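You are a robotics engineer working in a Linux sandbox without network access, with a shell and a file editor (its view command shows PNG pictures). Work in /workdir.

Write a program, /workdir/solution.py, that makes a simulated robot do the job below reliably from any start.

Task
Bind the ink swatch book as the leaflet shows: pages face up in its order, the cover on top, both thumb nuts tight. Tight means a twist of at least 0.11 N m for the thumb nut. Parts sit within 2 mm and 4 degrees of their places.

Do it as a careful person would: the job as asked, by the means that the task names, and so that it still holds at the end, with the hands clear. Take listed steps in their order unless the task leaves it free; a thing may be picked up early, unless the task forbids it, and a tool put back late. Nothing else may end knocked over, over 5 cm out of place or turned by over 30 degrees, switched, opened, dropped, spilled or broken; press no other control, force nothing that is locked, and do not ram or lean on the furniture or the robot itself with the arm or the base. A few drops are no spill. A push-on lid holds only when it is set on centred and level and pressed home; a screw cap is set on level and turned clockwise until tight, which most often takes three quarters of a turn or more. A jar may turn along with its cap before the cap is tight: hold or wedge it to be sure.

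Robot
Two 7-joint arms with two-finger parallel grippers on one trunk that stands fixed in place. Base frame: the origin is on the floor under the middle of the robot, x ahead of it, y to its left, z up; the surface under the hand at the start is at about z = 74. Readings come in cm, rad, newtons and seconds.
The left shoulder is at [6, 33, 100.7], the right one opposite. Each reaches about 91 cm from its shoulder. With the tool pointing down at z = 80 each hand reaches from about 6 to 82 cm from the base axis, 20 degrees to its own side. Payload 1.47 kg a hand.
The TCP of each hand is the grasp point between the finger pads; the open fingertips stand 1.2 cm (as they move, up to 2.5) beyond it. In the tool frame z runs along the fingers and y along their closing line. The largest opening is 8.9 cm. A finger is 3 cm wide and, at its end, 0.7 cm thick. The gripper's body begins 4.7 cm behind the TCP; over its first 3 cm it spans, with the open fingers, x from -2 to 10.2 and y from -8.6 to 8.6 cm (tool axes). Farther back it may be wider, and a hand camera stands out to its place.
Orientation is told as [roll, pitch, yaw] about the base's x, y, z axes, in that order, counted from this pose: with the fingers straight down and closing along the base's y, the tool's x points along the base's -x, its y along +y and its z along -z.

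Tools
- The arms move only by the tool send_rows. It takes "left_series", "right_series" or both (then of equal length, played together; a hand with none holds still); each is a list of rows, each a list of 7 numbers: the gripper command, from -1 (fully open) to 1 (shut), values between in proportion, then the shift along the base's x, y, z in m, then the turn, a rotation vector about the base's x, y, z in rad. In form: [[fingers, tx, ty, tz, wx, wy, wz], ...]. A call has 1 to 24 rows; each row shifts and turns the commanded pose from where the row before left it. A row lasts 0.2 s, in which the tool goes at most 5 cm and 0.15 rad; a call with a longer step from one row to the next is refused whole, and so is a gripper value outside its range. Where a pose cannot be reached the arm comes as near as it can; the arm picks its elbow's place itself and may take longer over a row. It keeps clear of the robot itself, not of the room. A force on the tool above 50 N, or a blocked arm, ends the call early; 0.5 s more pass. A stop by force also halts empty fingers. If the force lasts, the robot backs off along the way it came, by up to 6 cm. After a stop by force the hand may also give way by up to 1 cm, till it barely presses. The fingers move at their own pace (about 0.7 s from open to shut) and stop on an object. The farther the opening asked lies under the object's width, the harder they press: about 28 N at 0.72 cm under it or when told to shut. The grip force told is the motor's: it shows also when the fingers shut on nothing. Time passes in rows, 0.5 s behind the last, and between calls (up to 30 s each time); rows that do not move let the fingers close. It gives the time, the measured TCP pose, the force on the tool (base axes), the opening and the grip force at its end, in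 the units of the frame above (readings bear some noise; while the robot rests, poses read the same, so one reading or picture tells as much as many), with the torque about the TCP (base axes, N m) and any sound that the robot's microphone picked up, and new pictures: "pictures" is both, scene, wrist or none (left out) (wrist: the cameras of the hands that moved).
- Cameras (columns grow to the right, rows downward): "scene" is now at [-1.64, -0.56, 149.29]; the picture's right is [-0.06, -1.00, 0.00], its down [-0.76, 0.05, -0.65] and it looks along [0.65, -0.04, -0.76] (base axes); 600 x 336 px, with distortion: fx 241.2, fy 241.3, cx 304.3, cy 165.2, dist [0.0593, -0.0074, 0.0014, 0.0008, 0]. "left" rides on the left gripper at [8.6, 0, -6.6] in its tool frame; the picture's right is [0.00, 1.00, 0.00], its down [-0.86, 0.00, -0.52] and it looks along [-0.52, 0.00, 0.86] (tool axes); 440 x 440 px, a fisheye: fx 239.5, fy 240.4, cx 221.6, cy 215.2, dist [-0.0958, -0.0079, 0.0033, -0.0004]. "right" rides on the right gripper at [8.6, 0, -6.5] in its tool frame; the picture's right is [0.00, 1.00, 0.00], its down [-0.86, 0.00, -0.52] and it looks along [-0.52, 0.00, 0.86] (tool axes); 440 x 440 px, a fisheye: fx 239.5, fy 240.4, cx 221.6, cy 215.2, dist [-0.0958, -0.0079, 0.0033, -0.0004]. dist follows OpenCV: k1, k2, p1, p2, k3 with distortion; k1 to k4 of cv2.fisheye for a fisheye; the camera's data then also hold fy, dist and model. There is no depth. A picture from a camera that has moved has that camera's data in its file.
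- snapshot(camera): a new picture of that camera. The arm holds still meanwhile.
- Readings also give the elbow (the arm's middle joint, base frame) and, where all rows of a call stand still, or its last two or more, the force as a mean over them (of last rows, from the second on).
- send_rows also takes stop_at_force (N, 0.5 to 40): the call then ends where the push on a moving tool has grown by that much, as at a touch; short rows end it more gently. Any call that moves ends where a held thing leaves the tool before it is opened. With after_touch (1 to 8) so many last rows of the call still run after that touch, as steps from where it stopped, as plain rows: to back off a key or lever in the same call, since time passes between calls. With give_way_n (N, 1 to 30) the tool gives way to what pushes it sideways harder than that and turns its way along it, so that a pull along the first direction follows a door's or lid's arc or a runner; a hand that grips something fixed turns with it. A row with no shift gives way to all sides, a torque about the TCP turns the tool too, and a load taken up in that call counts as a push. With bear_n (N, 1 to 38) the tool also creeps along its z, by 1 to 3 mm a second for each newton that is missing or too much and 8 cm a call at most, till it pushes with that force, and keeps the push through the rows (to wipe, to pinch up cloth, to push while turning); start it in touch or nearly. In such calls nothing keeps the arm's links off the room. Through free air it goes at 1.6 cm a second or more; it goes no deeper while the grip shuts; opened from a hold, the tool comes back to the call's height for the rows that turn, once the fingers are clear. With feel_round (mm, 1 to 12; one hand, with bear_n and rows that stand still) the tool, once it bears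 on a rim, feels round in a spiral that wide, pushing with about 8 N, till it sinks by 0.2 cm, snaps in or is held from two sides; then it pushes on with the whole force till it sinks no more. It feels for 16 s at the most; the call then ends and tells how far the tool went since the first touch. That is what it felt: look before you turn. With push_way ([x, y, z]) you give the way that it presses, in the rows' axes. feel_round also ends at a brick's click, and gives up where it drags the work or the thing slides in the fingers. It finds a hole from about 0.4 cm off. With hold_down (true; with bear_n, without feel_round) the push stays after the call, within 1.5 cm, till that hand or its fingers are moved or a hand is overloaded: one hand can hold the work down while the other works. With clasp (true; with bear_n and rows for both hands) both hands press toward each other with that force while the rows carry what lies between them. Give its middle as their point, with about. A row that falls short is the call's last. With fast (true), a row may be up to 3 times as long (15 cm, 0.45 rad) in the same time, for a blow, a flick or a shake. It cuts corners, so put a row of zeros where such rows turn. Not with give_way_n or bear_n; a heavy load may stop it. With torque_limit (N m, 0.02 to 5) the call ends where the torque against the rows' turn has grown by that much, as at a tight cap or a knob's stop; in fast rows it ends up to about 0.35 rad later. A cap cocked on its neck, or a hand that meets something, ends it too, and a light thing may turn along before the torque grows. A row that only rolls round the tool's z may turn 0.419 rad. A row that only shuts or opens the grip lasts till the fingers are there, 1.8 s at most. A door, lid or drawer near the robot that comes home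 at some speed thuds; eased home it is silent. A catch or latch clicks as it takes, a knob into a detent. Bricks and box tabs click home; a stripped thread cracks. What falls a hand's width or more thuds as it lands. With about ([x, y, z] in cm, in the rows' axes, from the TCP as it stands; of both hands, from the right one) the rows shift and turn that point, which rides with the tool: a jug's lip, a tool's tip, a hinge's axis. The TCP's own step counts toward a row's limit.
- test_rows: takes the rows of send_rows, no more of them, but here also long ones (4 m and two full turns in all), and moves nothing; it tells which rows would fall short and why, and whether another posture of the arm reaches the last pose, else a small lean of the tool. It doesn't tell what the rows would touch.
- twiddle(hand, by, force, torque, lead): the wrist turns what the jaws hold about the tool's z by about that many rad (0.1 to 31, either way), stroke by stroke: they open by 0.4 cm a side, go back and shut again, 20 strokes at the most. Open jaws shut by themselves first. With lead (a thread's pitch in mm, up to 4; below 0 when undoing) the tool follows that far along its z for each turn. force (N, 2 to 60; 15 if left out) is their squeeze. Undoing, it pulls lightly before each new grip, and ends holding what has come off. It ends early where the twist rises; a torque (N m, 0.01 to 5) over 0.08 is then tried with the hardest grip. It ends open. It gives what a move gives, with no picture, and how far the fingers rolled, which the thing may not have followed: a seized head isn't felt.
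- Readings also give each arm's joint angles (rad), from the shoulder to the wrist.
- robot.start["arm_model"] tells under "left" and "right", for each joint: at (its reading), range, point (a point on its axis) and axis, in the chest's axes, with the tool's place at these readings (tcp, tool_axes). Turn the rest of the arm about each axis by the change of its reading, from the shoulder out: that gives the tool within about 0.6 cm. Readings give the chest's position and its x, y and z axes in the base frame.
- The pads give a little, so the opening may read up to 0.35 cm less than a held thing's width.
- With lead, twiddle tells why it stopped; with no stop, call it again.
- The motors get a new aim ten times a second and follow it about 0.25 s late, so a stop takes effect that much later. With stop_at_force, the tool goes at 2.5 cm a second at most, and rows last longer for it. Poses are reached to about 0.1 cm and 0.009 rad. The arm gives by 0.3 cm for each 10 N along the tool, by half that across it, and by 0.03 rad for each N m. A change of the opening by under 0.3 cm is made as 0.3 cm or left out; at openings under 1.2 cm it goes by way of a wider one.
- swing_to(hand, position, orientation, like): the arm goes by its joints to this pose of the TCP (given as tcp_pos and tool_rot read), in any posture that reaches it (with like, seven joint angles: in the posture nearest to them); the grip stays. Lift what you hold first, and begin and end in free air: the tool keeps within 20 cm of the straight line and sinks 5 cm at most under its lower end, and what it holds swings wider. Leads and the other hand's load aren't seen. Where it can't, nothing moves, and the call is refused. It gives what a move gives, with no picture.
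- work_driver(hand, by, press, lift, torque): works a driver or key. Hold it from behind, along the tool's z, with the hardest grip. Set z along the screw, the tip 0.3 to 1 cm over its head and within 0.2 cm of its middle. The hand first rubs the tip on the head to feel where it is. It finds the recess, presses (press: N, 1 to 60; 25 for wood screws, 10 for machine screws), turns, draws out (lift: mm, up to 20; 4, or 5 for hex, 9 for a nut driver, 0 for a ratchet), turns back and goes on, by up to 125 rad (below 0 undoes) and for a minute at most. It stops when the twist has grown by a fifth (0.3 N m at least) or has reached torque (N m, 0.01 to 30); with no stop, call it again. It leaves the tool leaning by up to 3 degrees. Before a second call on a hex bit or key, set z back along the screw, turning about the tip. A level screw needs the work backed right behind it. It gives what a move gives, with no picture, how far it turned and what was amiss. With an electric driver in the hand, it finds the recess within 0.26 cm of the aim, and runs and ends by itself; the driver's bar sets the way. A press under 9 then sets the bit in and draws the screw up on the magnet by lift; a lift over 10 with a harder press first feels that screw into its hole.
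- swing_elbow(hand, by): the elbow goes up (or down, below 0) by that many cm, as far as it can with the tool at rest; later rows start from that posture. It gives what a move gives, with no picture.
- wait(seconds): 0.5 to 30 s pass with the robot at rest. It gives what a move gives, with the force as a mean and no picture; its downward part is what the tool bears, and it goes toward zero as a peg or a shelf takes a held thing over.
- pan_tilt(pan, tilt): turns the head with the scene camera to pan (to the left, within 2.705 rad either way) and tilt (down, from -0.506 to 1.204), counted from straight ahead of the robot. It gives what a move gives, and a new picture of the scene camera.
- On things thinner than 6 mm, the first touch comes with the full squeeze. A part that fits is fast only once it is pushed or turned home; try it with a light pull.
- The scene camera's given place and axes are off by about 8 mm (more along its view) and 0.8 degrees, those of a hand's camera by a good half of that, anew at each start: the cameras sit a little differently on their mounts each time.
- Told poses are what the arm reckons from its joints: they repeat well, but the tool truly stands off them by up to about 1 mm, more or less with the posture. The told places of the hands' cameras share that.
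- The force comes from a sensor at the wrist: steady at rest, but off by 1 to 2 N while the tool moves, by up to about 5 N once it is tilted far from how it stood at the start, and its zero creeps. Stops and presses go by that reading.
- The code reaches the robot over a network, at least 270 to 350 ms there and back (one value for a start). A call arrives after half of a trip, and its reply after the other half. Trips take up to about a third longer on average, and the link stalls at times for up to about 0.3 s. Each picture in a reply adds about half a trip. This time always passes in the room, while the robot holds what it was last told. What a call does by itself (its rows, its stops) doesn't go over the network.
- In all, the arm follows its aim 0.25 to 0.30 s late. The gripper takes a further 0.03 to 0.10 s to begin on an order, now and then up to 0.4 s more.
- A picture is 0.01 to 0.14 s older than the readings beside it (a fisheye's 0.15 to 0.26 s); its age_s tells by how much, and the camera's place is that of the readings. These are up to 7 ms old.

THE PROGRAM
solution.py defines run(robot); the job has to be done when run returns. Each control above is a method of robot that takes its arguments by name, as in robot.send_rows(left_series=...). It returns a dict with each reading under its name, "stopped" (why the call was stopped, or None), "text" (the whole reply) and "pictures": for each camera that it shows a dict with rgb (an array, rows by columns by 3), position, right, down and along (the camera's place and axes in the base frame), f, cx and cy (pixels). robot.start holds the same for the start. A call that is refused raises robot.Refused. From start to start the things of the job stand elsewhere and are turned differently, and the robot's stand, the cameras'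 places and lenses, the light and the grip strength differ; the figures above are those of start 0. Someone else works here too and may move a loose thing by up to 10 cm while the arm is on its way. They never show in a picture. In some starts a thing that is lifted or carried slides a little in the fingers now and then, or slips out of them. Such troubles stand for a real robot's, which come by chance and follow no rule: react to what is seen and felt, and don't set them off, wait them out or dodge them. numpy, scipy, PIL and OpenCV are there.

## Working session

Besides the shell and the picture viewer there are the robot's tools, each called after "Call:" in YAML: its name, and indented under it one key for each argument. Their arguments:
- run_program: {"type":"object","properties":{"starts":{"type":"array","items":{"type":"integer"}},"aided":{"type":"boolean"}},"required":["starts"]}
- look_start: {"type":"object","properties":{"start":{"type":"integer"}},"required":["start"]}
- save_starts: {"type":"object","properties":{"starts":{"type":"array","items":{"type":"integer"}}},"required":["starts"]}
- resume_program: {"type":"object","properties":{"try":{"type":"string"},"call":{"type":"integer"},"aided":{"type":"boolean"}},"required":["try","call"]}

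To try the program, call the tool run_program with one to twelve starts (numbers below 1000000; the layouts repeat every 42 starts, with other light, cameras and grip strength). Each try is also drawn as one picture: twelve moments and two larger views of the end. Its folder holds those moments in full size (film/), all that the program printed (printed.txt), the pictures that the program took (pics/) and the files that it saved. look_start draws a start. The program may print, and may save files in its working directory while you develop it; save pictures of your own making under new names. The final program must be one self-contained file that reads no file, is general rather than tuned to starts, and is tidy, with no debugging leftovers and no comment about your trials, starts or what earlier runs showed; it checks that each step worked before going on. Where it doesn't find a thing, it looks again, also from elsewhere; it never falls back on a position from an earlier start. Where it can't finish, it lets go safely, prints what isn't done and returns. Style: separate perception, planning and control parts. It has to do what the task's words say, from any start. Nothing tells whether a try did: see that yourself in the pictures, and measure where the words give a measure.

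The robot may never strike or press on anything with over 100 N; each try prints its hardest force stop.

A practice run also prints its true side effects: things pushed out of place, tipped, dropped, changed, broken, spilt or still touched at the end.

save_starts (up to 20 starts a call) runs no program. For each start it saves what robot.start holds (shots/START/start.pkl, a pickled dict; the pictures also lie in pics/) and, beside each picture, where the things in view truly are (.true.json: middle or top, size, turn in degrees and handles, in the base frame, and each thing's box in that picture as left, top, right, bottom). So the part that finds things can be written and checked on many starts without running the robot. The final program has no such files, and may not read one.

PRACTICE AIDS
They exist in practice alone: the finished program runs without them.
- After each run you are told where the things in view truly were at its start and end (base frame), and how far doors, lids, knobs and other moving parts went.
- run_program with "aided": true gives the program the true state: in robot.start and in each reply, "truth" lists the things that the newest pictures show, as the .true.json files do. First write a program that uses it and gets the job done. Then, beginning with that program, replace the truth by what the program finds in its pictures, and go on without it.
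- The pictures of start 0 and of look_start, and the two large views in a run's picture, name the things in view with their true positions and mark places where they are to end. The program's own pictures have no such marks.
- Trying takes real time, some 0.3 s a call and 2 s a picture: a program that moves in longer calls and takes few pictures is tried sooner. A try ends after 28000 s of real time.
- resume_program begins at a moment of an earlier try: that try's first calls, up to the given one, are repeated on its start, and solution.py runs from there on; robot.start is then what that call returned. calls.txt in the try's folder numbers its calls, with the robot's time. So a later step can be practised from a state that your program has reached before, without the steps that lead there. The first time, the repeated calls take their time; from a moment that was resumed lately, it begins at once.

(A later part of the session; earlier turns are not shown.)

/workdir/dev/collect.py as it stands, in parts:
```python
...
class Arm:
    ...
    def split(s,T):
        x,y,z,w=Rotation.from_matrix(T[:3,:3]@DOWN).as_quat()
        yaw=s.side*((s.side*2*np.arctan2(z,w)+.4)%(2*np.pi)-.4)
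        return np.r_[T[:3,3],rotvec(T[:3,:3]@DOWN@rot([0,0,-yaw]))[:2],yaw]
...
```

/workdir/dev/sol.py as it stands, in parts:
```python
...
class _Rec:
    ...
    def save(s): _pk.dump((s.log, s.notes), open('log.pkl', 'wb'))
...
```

Call:
run_program:
  starts: [456,457,458,459,460,461,463,465,472,499,503,545]

```text
start 456: the program ran to its end; ended at 772 s after 383 calls; force stops 0; side effects: none; picture: runs/045_start456/film.png
truly, at the start (base frame, cm): green swatch page middle [67.1, -17.5, 75.8], turned -90.0 degrees; gold swatch page middle [51.9, -17.5, 75.8], turned -90.0 degrees; red swatch page middle [67.7, 18.5, 75.8], turned -90.0 degrees; blue swatch page middle [60.0, -17.5, 75.8], turned -90.0 degrees; swatch book cover middle [60.3, 18.5, 75.8], turned -90.0 degrees; thumb nut middle [49.9, 24.4, 75.4], turned -164.0 degrees; thumb nut middle [48.9, 15.5, 75.4], turned 124.0 degrees; binding board middle [61.5, 0.5, 74.8], turned -90.0 degrees; binding plate middle [63.5, 0.5, 76.1], turned -90.0 degrees
truly, at the end (base frame, cm): green swatch page middle [63.6, 0.5, 75.3], turned -90.0 degrees; gold swatch page middle [63.9, 0.6, 75.5], turned -91.0 degrees; red swatch page middle [64.2, 0.5, 75.8], turned -90.0 degrees; blue swatch page middle [64.5, 0.5, 76.0], turned -90.0 degrees; swatch book cover middle [64.8, 0.5, 76.3], turned -90.0 degrees; thumb nut middle [65.0, 5.1, 76.9], turned 130.0 degrees; thumb nut middle [64.9, -4.1, 76.9], turned 67.0 degrees
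The left nut is tightened to 0.18 N m.
The right nut is tightened to 0.21 N m.

start 457: the program ran to its end; ended at 861 s after 438 calls; force stops 0; side effects: none; picture: runs/045_start457/film.png
truly, at the start (base frame, cm): green swatch page middle [72.1, -7.5, 75.8], turned -90.0 degrees; gold swatch page middle [56.9, -7.5, 75.8], turned -90.0 degrees; red swatch page middle [72.7, 28.5, 75.8], turned -90.0 degrees; blue swatch page middle [65.0, -7.5, 75.8], turned -90.0 degrees; swatch book cover middle [65.3, 28.5, 75.8], turned -90.0 degrees; thumb nut middle [66.6, 39.1, 74.5], turned -113.0 degrees; thumb nut middle [51.5, 35.3, 75.0], turned 94.0 degrees; binding board middle [66.5, 10.5, 74.8], turned -90.0 degrees; binding plate middle [68.5, 10.5, 76.1], turned -90.0 degrees
truly, at the end (base frame, cm): green swatch page middle [68.6, 10.5, 75.3], turned -91.0 degrees; gold swatch page middle [68.9, 10.5, 75.5], turned -91.0 degrees; red swatch page middle [69.2, 10.5, 75.8], turned -90.0 degrees; blue swatch page middle [69.5, 10.5, 76.0], turned -91.0 degrees; swatch book cover middle [69.7, 10.5, 76.2], turned -91.0 degrees; thumb nut middle [70.0, 15.1, 76.9], turned 166.0 degrees; thumb nut middle [70.0, 5.9, 76.9], turned 164.0 degrees; binding board middle [66.5, 10.5, 74.8], turned -90.0 degrees; binding plate middle [68.5, 10.5, 76.1], turned -91.0 degrees
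The left nut is tightened to 0.21 N m.
The right nut is tightened to 0.24 N m.

start 458: the program ran to its end; ended at 825 s after 413 calls; force stops 0; side effects: none; picture: runs/045_start458/film.png
truly, at the start (base frame, cm): green swatch page middle [67.1, -12.5, 75.8], turned -90.0 degrees; gold swatch page middle [51.9, -12.5, 75.8], turned -90.0 degrees; red swatch page middle [67.7, 23.5, 75.8], turned -90.0 degrees; blue swatch page middle [60.0, -12.5, 75.8], turned -90.0 degrees; swatch book cover middle [60.3, 23.5, 75.8], turned -90.0 degrees; thumb nut middle [46.4, 7.7, 74.5], turned -116.0 degrees; thumb nut middle [51.2, 3.2, 75.4], turned -63.0 degrees; binding board middle [61.5, 5.5, 74.8], turned -90.0 degrees; binding plate middle [63.4, 5.5, 76.1], turned -90.0 degrees
truly, at the end (base frame, cm): green swatch page middle [63.5, 5.5, 75.3], turned -91.0 degrees; gold swatch page middle [63.8, 5.5, 75.5], turned -90.0 degrees; red swatch page middle [64.2, 5.5, 75.8], turned -91.0 degrees; blue swatch page middle [64.4, 5.5, 76.0], turned -91.0 degrees; swatch book cover middle [64.7, 5.5, 76.2], turned -91.0 degrees; thumb nut middle [65.0, 10.1, 76.9], turned -115.0 degrees; thumb nut middle [64.9, 0.9, 76.9], turned -120.0 degrees; binding board middle [61.5, 5.5, 74.8], turned -90.0 degrees; binding plate middle [63.4, 5.5, 76.1], turned -91.0 degrees
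The left nut is tightened to 0.20 N m.
The right nut is tightened to 0.21 N m.

start 459: the program ran to its end; ended at 758 s after 385 calls; force stops 0; side effects: none; picture: runs/045_start459/film.png
truly, at the start (base frame, cm): green swatch page middle [67.1, -17.5, 75.8], turned -90.0 degrees; gold swatch page middle [51.9, -17.5, 75.8], turned -90.0 degrees; red swatch page middle [67.7, 18.5, 75.8], turned -90.0 degrees; blue swatch page middle [60.0, -17.5, 75.8], turned -90.0 degrees; swatch book cover middle [60.3, 18.5, 75.8], turned -90.0 degrees; thumb nut middle [48.3, 2.1, 75.4], turned -54.0 degrees; thumb nut middle [47.6, -4.5, 75.4], turned -96.0 degrees; binding board middle [61.5, 0.5, 74.8], turned -90.0 degrees; binding plate middle [63.4, 0.5, 76.1], turned -90.0 degrees
truly, at the end (base frame, cm): green swatch page middle [63.6, 0.5, 75.3], turned -90.0 degrees; gold swatch page middle [64.0, 0.5, 75.5], turned -90.0 degrees; red swatch page middle [64.2, 0.5, 75.8], turned -90.0 degrees; blue swatch page middle [64.5, 0.5, 76.0], turned -90.0 degrees; swatch book cover middle [64.8, 0.5, 76.2], turned -90.0 degrees; thumb nut middle [65.0, 5.1, 76.9], turned -94.0 degrees; thumb nut middle [65.0, -4.1, 76.9], turned -161.0 degrees
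The left nut is tightened to 0.19 N m.
The right nut is tightened to 0.21 N m.

start 460: the program ran to its end; ended at 745 s after 389 calls; force stops 0; side effects: none; picture: runs/045_start460/film.png
truly, at the start (base frame, cm): green swatch page middle [67.1, -17.5, 75.8], turned -90.0 degrees; gold swatch page middle [51.9, -17.5, 75.8], turned -90.0 degrees; red swatch page middle [67.7, 18.5, 75.8], turned -90.0 degrees; blue swatch page middle [60.0, -17.5, 75.8], turned -90.0 degrees; swatch book cover middle [60.3, 18.5, 75.8], turned -90.0 degrees; thumb nut middle [48.5, 15.9, 75.4], turned 45.0 degrees; thumb nut middle [45.6, -5.9, 74.5], turned -100.0 degrees; binding board middle [61.5, 0.5, 74.8], turned -90.0 degrees; binding plate middle [63.4, 0.5, 76.1], turned -90.0 degrees
truly, at the end (base frame, cm): green swatch page middle [63.6, 0.6, 75.3], turned -90.0 degrees; gold swatch page middle [63.9, 0.6, 75.5], turned -90.0 degrees; red swatch page middle [64.2, 0.6, 75.8], turned -90.0 degrees; blue swatch page middle [64.4, 0.6, 76.0], turned -91.0 degrees; swatch book cover middle [64.8, 0.6, 76.3], turned -90.0 degrees; thumb nut middle [65.0, 5.1, 76.9], turned -8.0 degrees; thumb nut middle [65.0, -4.1, 76.9], turned 135.0 degrees
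The left nut is tightened to 0.19 N m.
The right nut is tightened to 0.22 N m.

start 461: the program ran to its end; ended at 1118 s after 500 calls; force stops 0; side effects: none; picture: runs/045_start461/film.png
truly, at the start (base frame, cm): green swatch page middle [77.1, -27.5, 75.8], turned -90.0 degrees; gold swatch page middle [61.9, -27.5, 75.8], turned -90.0 degrees; red swatch page middle [77.7, 8.5, 75.8], turned -90.0 degrees; blue swatch page middle [70.0, -27.5, 75.8], turned -90.0 degrees; swatch book cover middle [70.3, 8.5, 75.8], turned -90.0 degrees; thumb nut middle [67.8, -4.3, 75.4], turned -78.0 degrees; thumb nut middle [59.6, -1.2, 75.4], turned -13.0 degrees; binding board middle [71.5, -9.5, 74.8], turned -90.0 degrees; binding plate middle [73.5, -9.5, 76.1], turned -90.0 degrees
truly, at the end (base frame, cm): green swatch page middle [73.6, -9.5, 75.3], turned -91.0 degrees; gold swatch page middle [73.8, -9.5, 75.5], turned -91.0 degrees; red swatch page middle [74.1, -9.5, 75.8], turned -91.0 degrees; blue swatch page middle [74.4, -9.4, 76.0], turned -91.0 degrees; swatch book cover middle [74.7, -9.5, 76.3], turned -90.0 degrees; thumb nut middle [74.9, -14.1, 76.9], turned -79.0 degrees; thumb nut middle [75.0, -4.9, 76.9], turned -84.0 degrees; binding board middle [71.5, -9.5, 74.8], turned -90.0 degrees; binding plate middle [73.4, -9.5, 76.1], turned -91.0 degrees
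The left nut is tightened to 0.21 N m.
The right nut is tightened to 0.22 N m.

start 463: the program ran to its end; ended at 928 s after 446 calls; force stops 0; side effects: none; picture: runs/045_start463/film.png
truly, at the start (base frame, cm): green swatch page middle [72.1, -12.5, 75.8], turned -90.0 degrees; gold swatch page middle [56.9, -12.5, 75.8], turned -90.0 degrees; red swatch page middle [72.7, 23.5, 75.8], turned -90.0 degrees; blue swatch page middle [65.0, -12.5, 75.8], turned -90.0 degrees; swatch book cover middle [65.3, 23.5, 75.8], turned -90.0 degrees; thumb nut middle [54.0, 21.9, 75.4], turned -45.0 degrees; thumb nut middle [55.0, 7.7, 75.4], turned 77.0 degrees; binding board middle [66.5, 5.5, 74.8], turned -90.0 degrees; binding plate middle [68.4, 5.5, 76.1], turned -90.0 degrees
truly, at the end (base frame, cm): green swatch page middle [68.6, 5.5, 75.3], turned -90.0 degrees; gold swatch page middle [68.9, 5.5, 75.5], turned -90.0 degrees; red swatch page middle [69.1, 5.5, 75.8], turned -90.0 degrees; blue swatch page middle [69.5, 5.6, 76.0], turned -91.0 degrees; swatch book cover middle [69.7, 5.5, 76.2], turned -91.0 degrees; thumb nut middle [70.0, 10.1, 76.9], turned -106.0 degrees; thumb nut middle [70.0, 0.9, 76.9], turned -2.0 degrees
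The left nut is tightened to 0.21 N m.
The right nut is tightened to 0.19 N m.

start 465: the program ran to its end; ended at 931 s after 456 calls; force stops 0; side effects: none; picture: runs/045_start465/film.png
truly, at the start (base frame, cm): green swatch page middle [72.1, -22.5, 75.8], turned -90.0 degrees; gold swatch page middle [56.9, -22.5, 75.8], turned -90.0 degrees; red swatch page middle [72.7, 13.5, 75.8], turned -90.0 degrees; blue swatch page middle [65.0, -22.5, 75.8], turned -90.0 degrees; swatch book cover middle [65.3, 13.5, 75.8], turned -90.0 degrees; thumb nut middle [55.2, 7.0, 75.4], turned 89.0 degrees; thumb nut middle [54.5, 12.4, 75.4], turned 159.0 degrees; binding board middle [66.5, -4.5, 74.8], turned -90.0 degrees; binding plate middle [68.5, -4.5, 76.1], turned -90.0 degrees
truly, at the end (base frame, cm): green swatch page middle [68.6, -4.4, 75.3], turned -91.0 degrees; gold swatch page middle [68.9, -4.4, 75.5], turned -91.0 degrees; red swatch page middle [69.1, -4.5, 75.8], turned -91.0 degrees; blue swatch page middle [69.4, -4.4, 76.0], turned -91.0 degrees; swatch book cover middle [69.7, -4.5, 76.2], turned -90.0 degrees; thumb nut middle [69.9, -9.1, 76.9], turned 22.0 degrees; thumb nut middle [70.0, 0.1, 76.9], turned 112.0 degrees
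The left nut is tightened to 0.17 N m.
The right nut is tightened to 0.17 N m.

start 472: the program ran to its end; ended at 1016 s after 493 calls; force stops 0; side effects: none; picture: runs/045_start472/film.png
truly, at the start (base frame, cm): green swatch page middle [72.1, -27.5, 75.8], turned -90.0 degrees; gold swatch page middle [56.9, -27.5, 75.8], turned -90.0 degrees; red swatch page middle [72.7, 8.5, 75.8], turned -90.0 degrees; blue swatch page middle [65.0, -27.5, 75.8], turned -90.0 degrees; swatch book cover middle [65.3, 8.5, 75.8], turned -90.0 degrees; thumb nut middle [51.8, -1.6, 74.9], turned 77.0 degrees; thumb nut middle [50.5, 14.8, 74.5], turned 142.0 degrees
truly, at the end (base frame, cm): green swatch page middle [68.6, -9.5, 75.3], turned -90.0 degrees; gold swatch page middle [68.9, -9.5, 75.5], turned -91.0 degrees; red swatch page middle [69.2, -9.5, 75.8], turned -90.0 degrees; blue swatch page middle [69.5, -9.5, 76.0], turned -91.0 degrees; swatch book cover middle [69.7, -9.5, 76.2], turned -91.0 degrees; thumb nut middle [69.9, -14.1, 76.9], turned -55.0 degrees; thumb nut middle [70.0, -4.9, 76.9], turned 111.0 degrees; binding board middle [66.5, -9.5, 74.8], turned -90.0 degrees; binding plate middle [68.4, -9.5, 76.1], turned -91.0 degrees
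A step failed, as a part has slipped from the fingers.
The left nut is tightened to 0.22 N m.
A step failed, as a part has slipped from the fingers.
A step failed, as a part has slipped from the fingers.
The right nut is tightened to 0.20 N m.

start 499: the program ran to its end; ended at 917 s after 440 calls; force stops 0; side effects: none; picture: runs/045_start499/film.png
truly, at the start (base frame, cm): green swatch page middle [72.1, -7.5, 75.8], turned -90.0 degrees; gold swatch page middle [56.9, -7.5, 75.8], turned -90.0 degrees; red swatch page middle [72.7, 28.5, 75.8], turned -90.0 degrees; blue swatch page middle [65.0, -7.5, 75.8], turned -90.0 degrees; swatch book cover middle [65.3, 28.5, 75.8], turned -90.0 degrees; thumb nut middle [66.6, 39.1, 74.5], turned -113.0 degrees; thumb nut middle [51.5, 35.3, 75.0], turned 94.0 degrees; binding board middle [66.5, 10.5, 74.8], turned -90.0 degrees; binding plate middle [68.4, 10.5, 76.1], turned -90.0 degrees
truly, at the end (base frame, cm): green swatch page middle [68.5, 10.6, 75.3], turned -90.0 degrees; gold swatch page middle [68.8, 10.5, 75.5], turned -90.0 degrees; red swatch page middle [69.2, 10.5, 75.8], turned -90.0 degrees; blue swatch page middle [69.4, 10.5, 76.0], turned -90.0 degrees; swatch book cover middle [69.7, 10.5, 76.2], turned -90.0 degrees; thumb nut middle [70.0, 6.0, 76.9], turned 150.0 degrees; thumb nut middle [70.0, 15.2, 76.9], turned -65.0 degrees; binding board middle [66.4, 10.5, 74.8], turned -90.0 degrees; binding plate middle [68.4, 10.6, 76.1], turned -90.0 degrees
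A step failed, as a nut is not where it was seen.
The left nut is tightened to 0.21 N m.
The right nut is tightened to 0.21 N m.

start 503: the program ran to its end; ended at 1186 s after 516 calls; force stops 0; side effects: none; picture: runs/045_start503/film.png
truly, at the start (base frame, cm): green swatch page middle [77.1, -27.5, 75.8], turned -90.0 degrees; gold swatch page middle [61.9, -27.5, 75.8], turned -90.0 degrees; red swatch page middle [77.7, 8.5, 75.8], turned -90.0 degrees; blue swatch page middle [70.0, -27.5, 75.8], turned -90.0 degrees; swatch book cover middle [70.3, 8.5, 75.8], turned -90.0 degrees; thumb nut middle [67.8, -4.3, 75.4], turned -78.0 degrees; thumb nut middle [59.6, -1.2, 75.4], turned -13.0 degrees
truly, at the end (base frame, cm): green swatch page middle [73.6, -9.4, 75.3], turned -90.0 degrees; gold swatch page middle [73.9, -9.5, 75.5], turned -90.0 degrees; red swatch page middle [74.2, -9.4, 75.8], turned -90.0 degrees; blue swatch page middle [74.5, -9.4, 76.0], turned -90.0 degrees; swatch book cover middle [74.8, -9.4, 76.2], turned -90.0 degrees; thumb nut middle [75.0, -14.0, 76.9], turned -79.0 degrees; thumb nut middle [75.1, -4.8, 76.9], turned -87.0 degrees; binding board middle [71.5, -9.4, 74.8], turned -90.0 degrees; binding plate middle [73.5, -9.4, 76.1], turned -90.0 degrees
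The left nut is tightened to 0.21 N m.
The right nut is tightened to 0.22 N m.

start 545: the program ran to its end; ended at 1228 s after 547 calls; force stops 0; side effects: none; picture: runs/045_start545/film.png
truly, at the start (base frame, cm): green swatch page middle [77.1, -27.5, 75.8], turned -90.0 degrees; gold swatch page middle [61.9, -27.5, 75.8], turned -90.0 degrees; red swatch page middle [77.7, 8.5, 75.8], turned -90.0 degrees; blue swatch page middle [70.0, -27.5, 75.8], turned -90.0 degrees; swatch book cover middle [70.3, 8.5, 75.8], turned -90.0 degrees; thumb nut middle [67.8, -4.3, 75.4], turned -78.0 degrees; thumb nut middle [59.6, -1.2, 75.4], turned -13.0 degrees; binding board middle [71.5, -9.5, 74.8], turned -90.0 degrees; binding plate middle [73.5, -9.5, 76.1], turned -90.0 degrees
truly, at the end (base frame, cm): green swatch page middle [73.5, -9.5, 75.3], turned -91.0 degrees; gold swatch page middle [73.8, -9.5, 75.5], turned -90.0 degrees; red swatch page middle [74.1, -9.5, 75.8], turned -90.0 degrees; blue swatch page middle [74.3, -9.4, 76.0], turned -90.0 degrees; swatch book cover middle [74.6, -9.4, 76.2], turned -90.0 degrees; thumb nut middle [74.9, -14.1, 76.9], turned -78.0 degrees; thumb nut middle [74.9, -4.9, 76.9], turned -86.0 degrees; binding board middle [71.4, -9.5, 74.8], turned -90.0 degrees; binding plate middle [73.4, -9.5, 76.1], turned -90.0 degrees
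The left nut is tightened to 0.22 N m.
The right nut is tightened to 0.24 N m.
```

```bash
cd /workdir; md5sum solution.py runs/045_start545/solution.py; echo "tries with slip: $(grep -l slipped runs/04[345]_*/printed.txt | wc -l); slips: $(cat runs/04[345]_*/printed.txt | grep -c slipped)"; cat runs/04[345]_*/printed.txt | sed 's/The .* nut is/nut/' | sort | uniq -c; python3 - <<'E'
import glob
from PIL import Image
ds=sorted(glob.glob('runs/045_*'))
W=Image.new('RGB',(1760,880))
P=sorted(glob.glob(ds[0]+'/pics/*.png')); P=[p for p in P if not p.split('/')[-1].startswith('000')]
W.paste(Image.open(P[7]).resize((880,880),Image.LANCZOS),(0,0))
for k,d in enumerate((ds[0],ds[5],ds[8],ds[11])):
    W.paste(Image.open(sorted(glob.glob(d+'/pics/*.png'))[-1]),(880+440*(k%2),440*(k//2)))
W.save('v.png')
E
```

```text
bc3f730351f7d8e80d657c1251fc4c8c  solution.py
bc3f730351f7d8e80d657c1251fc4c8c  runs/045_start545/solution.py
tries with slip: 7; slips: 10
      4 A step failed, as a nut is not where it was seen.
     10 A step failed, as a part has slipped from the fingers.
      1 A step failed, as the fingers missed.
      4 nut tightened to 0.17 N m.
      2 nut tightened to 0.18 N m.
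     10 nut tightened to 0.19 N m.
      9 nut tightened to 0.20 N m.
     30 nut tightened to 0.21 N m.
     12 nut tightened to 0.22 N m.
      2 nut tightened to 0.23 N m.
      2 nut tightened to 0.24 N m.
      1 nut tightened to 0.26 N m.
```

View /workdir/v.png

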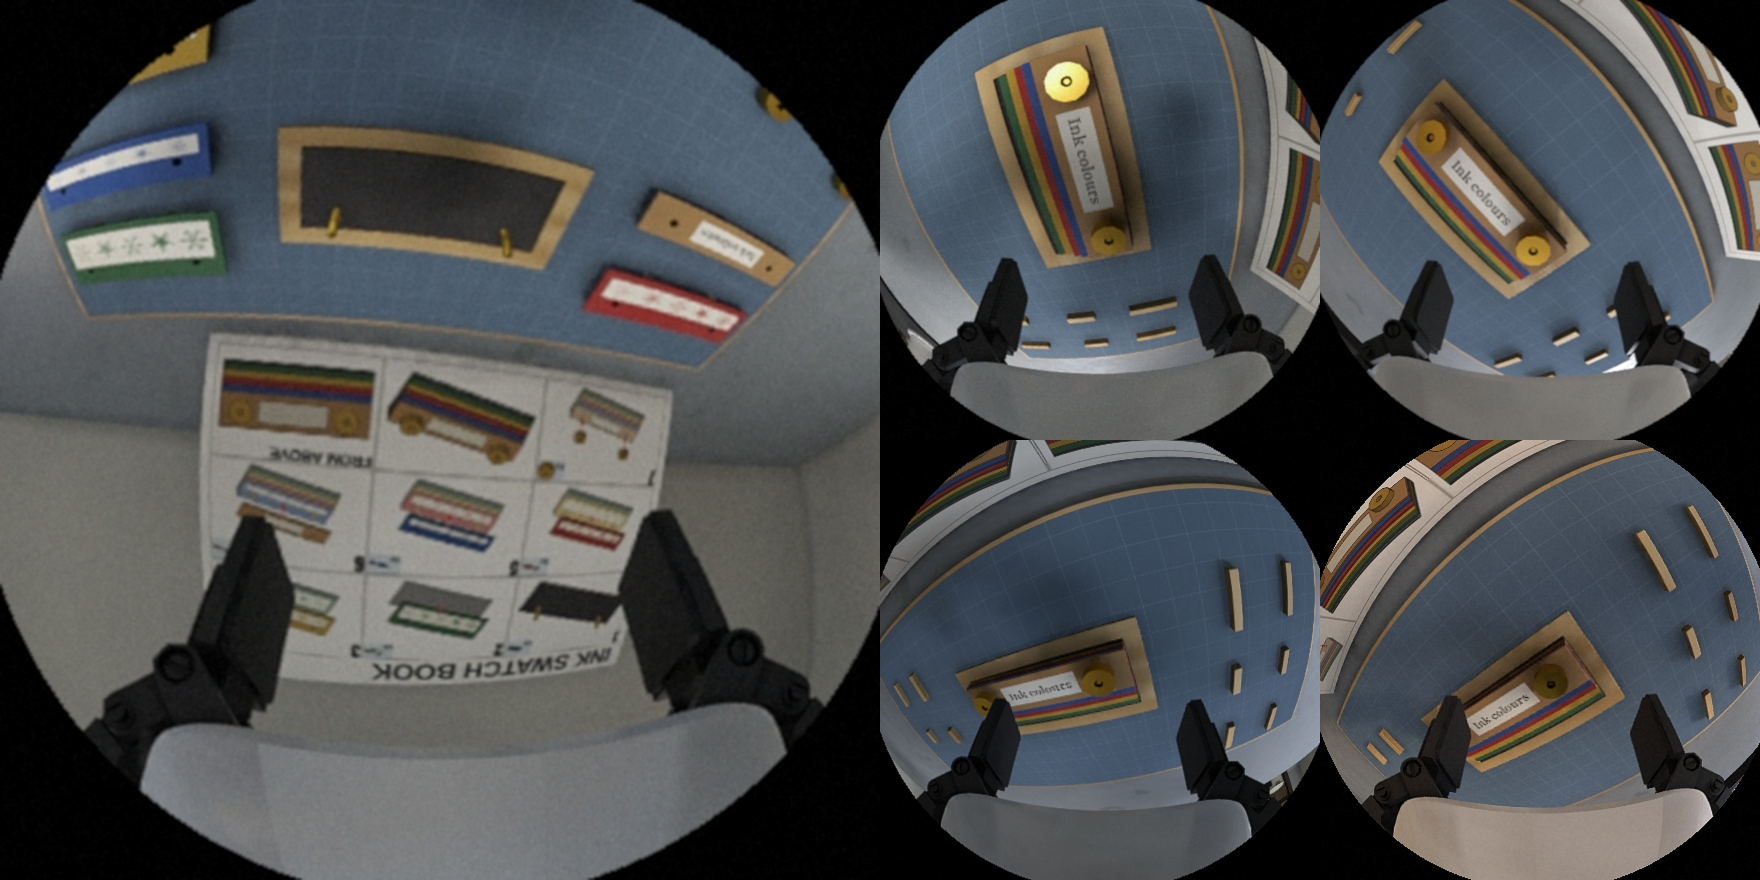

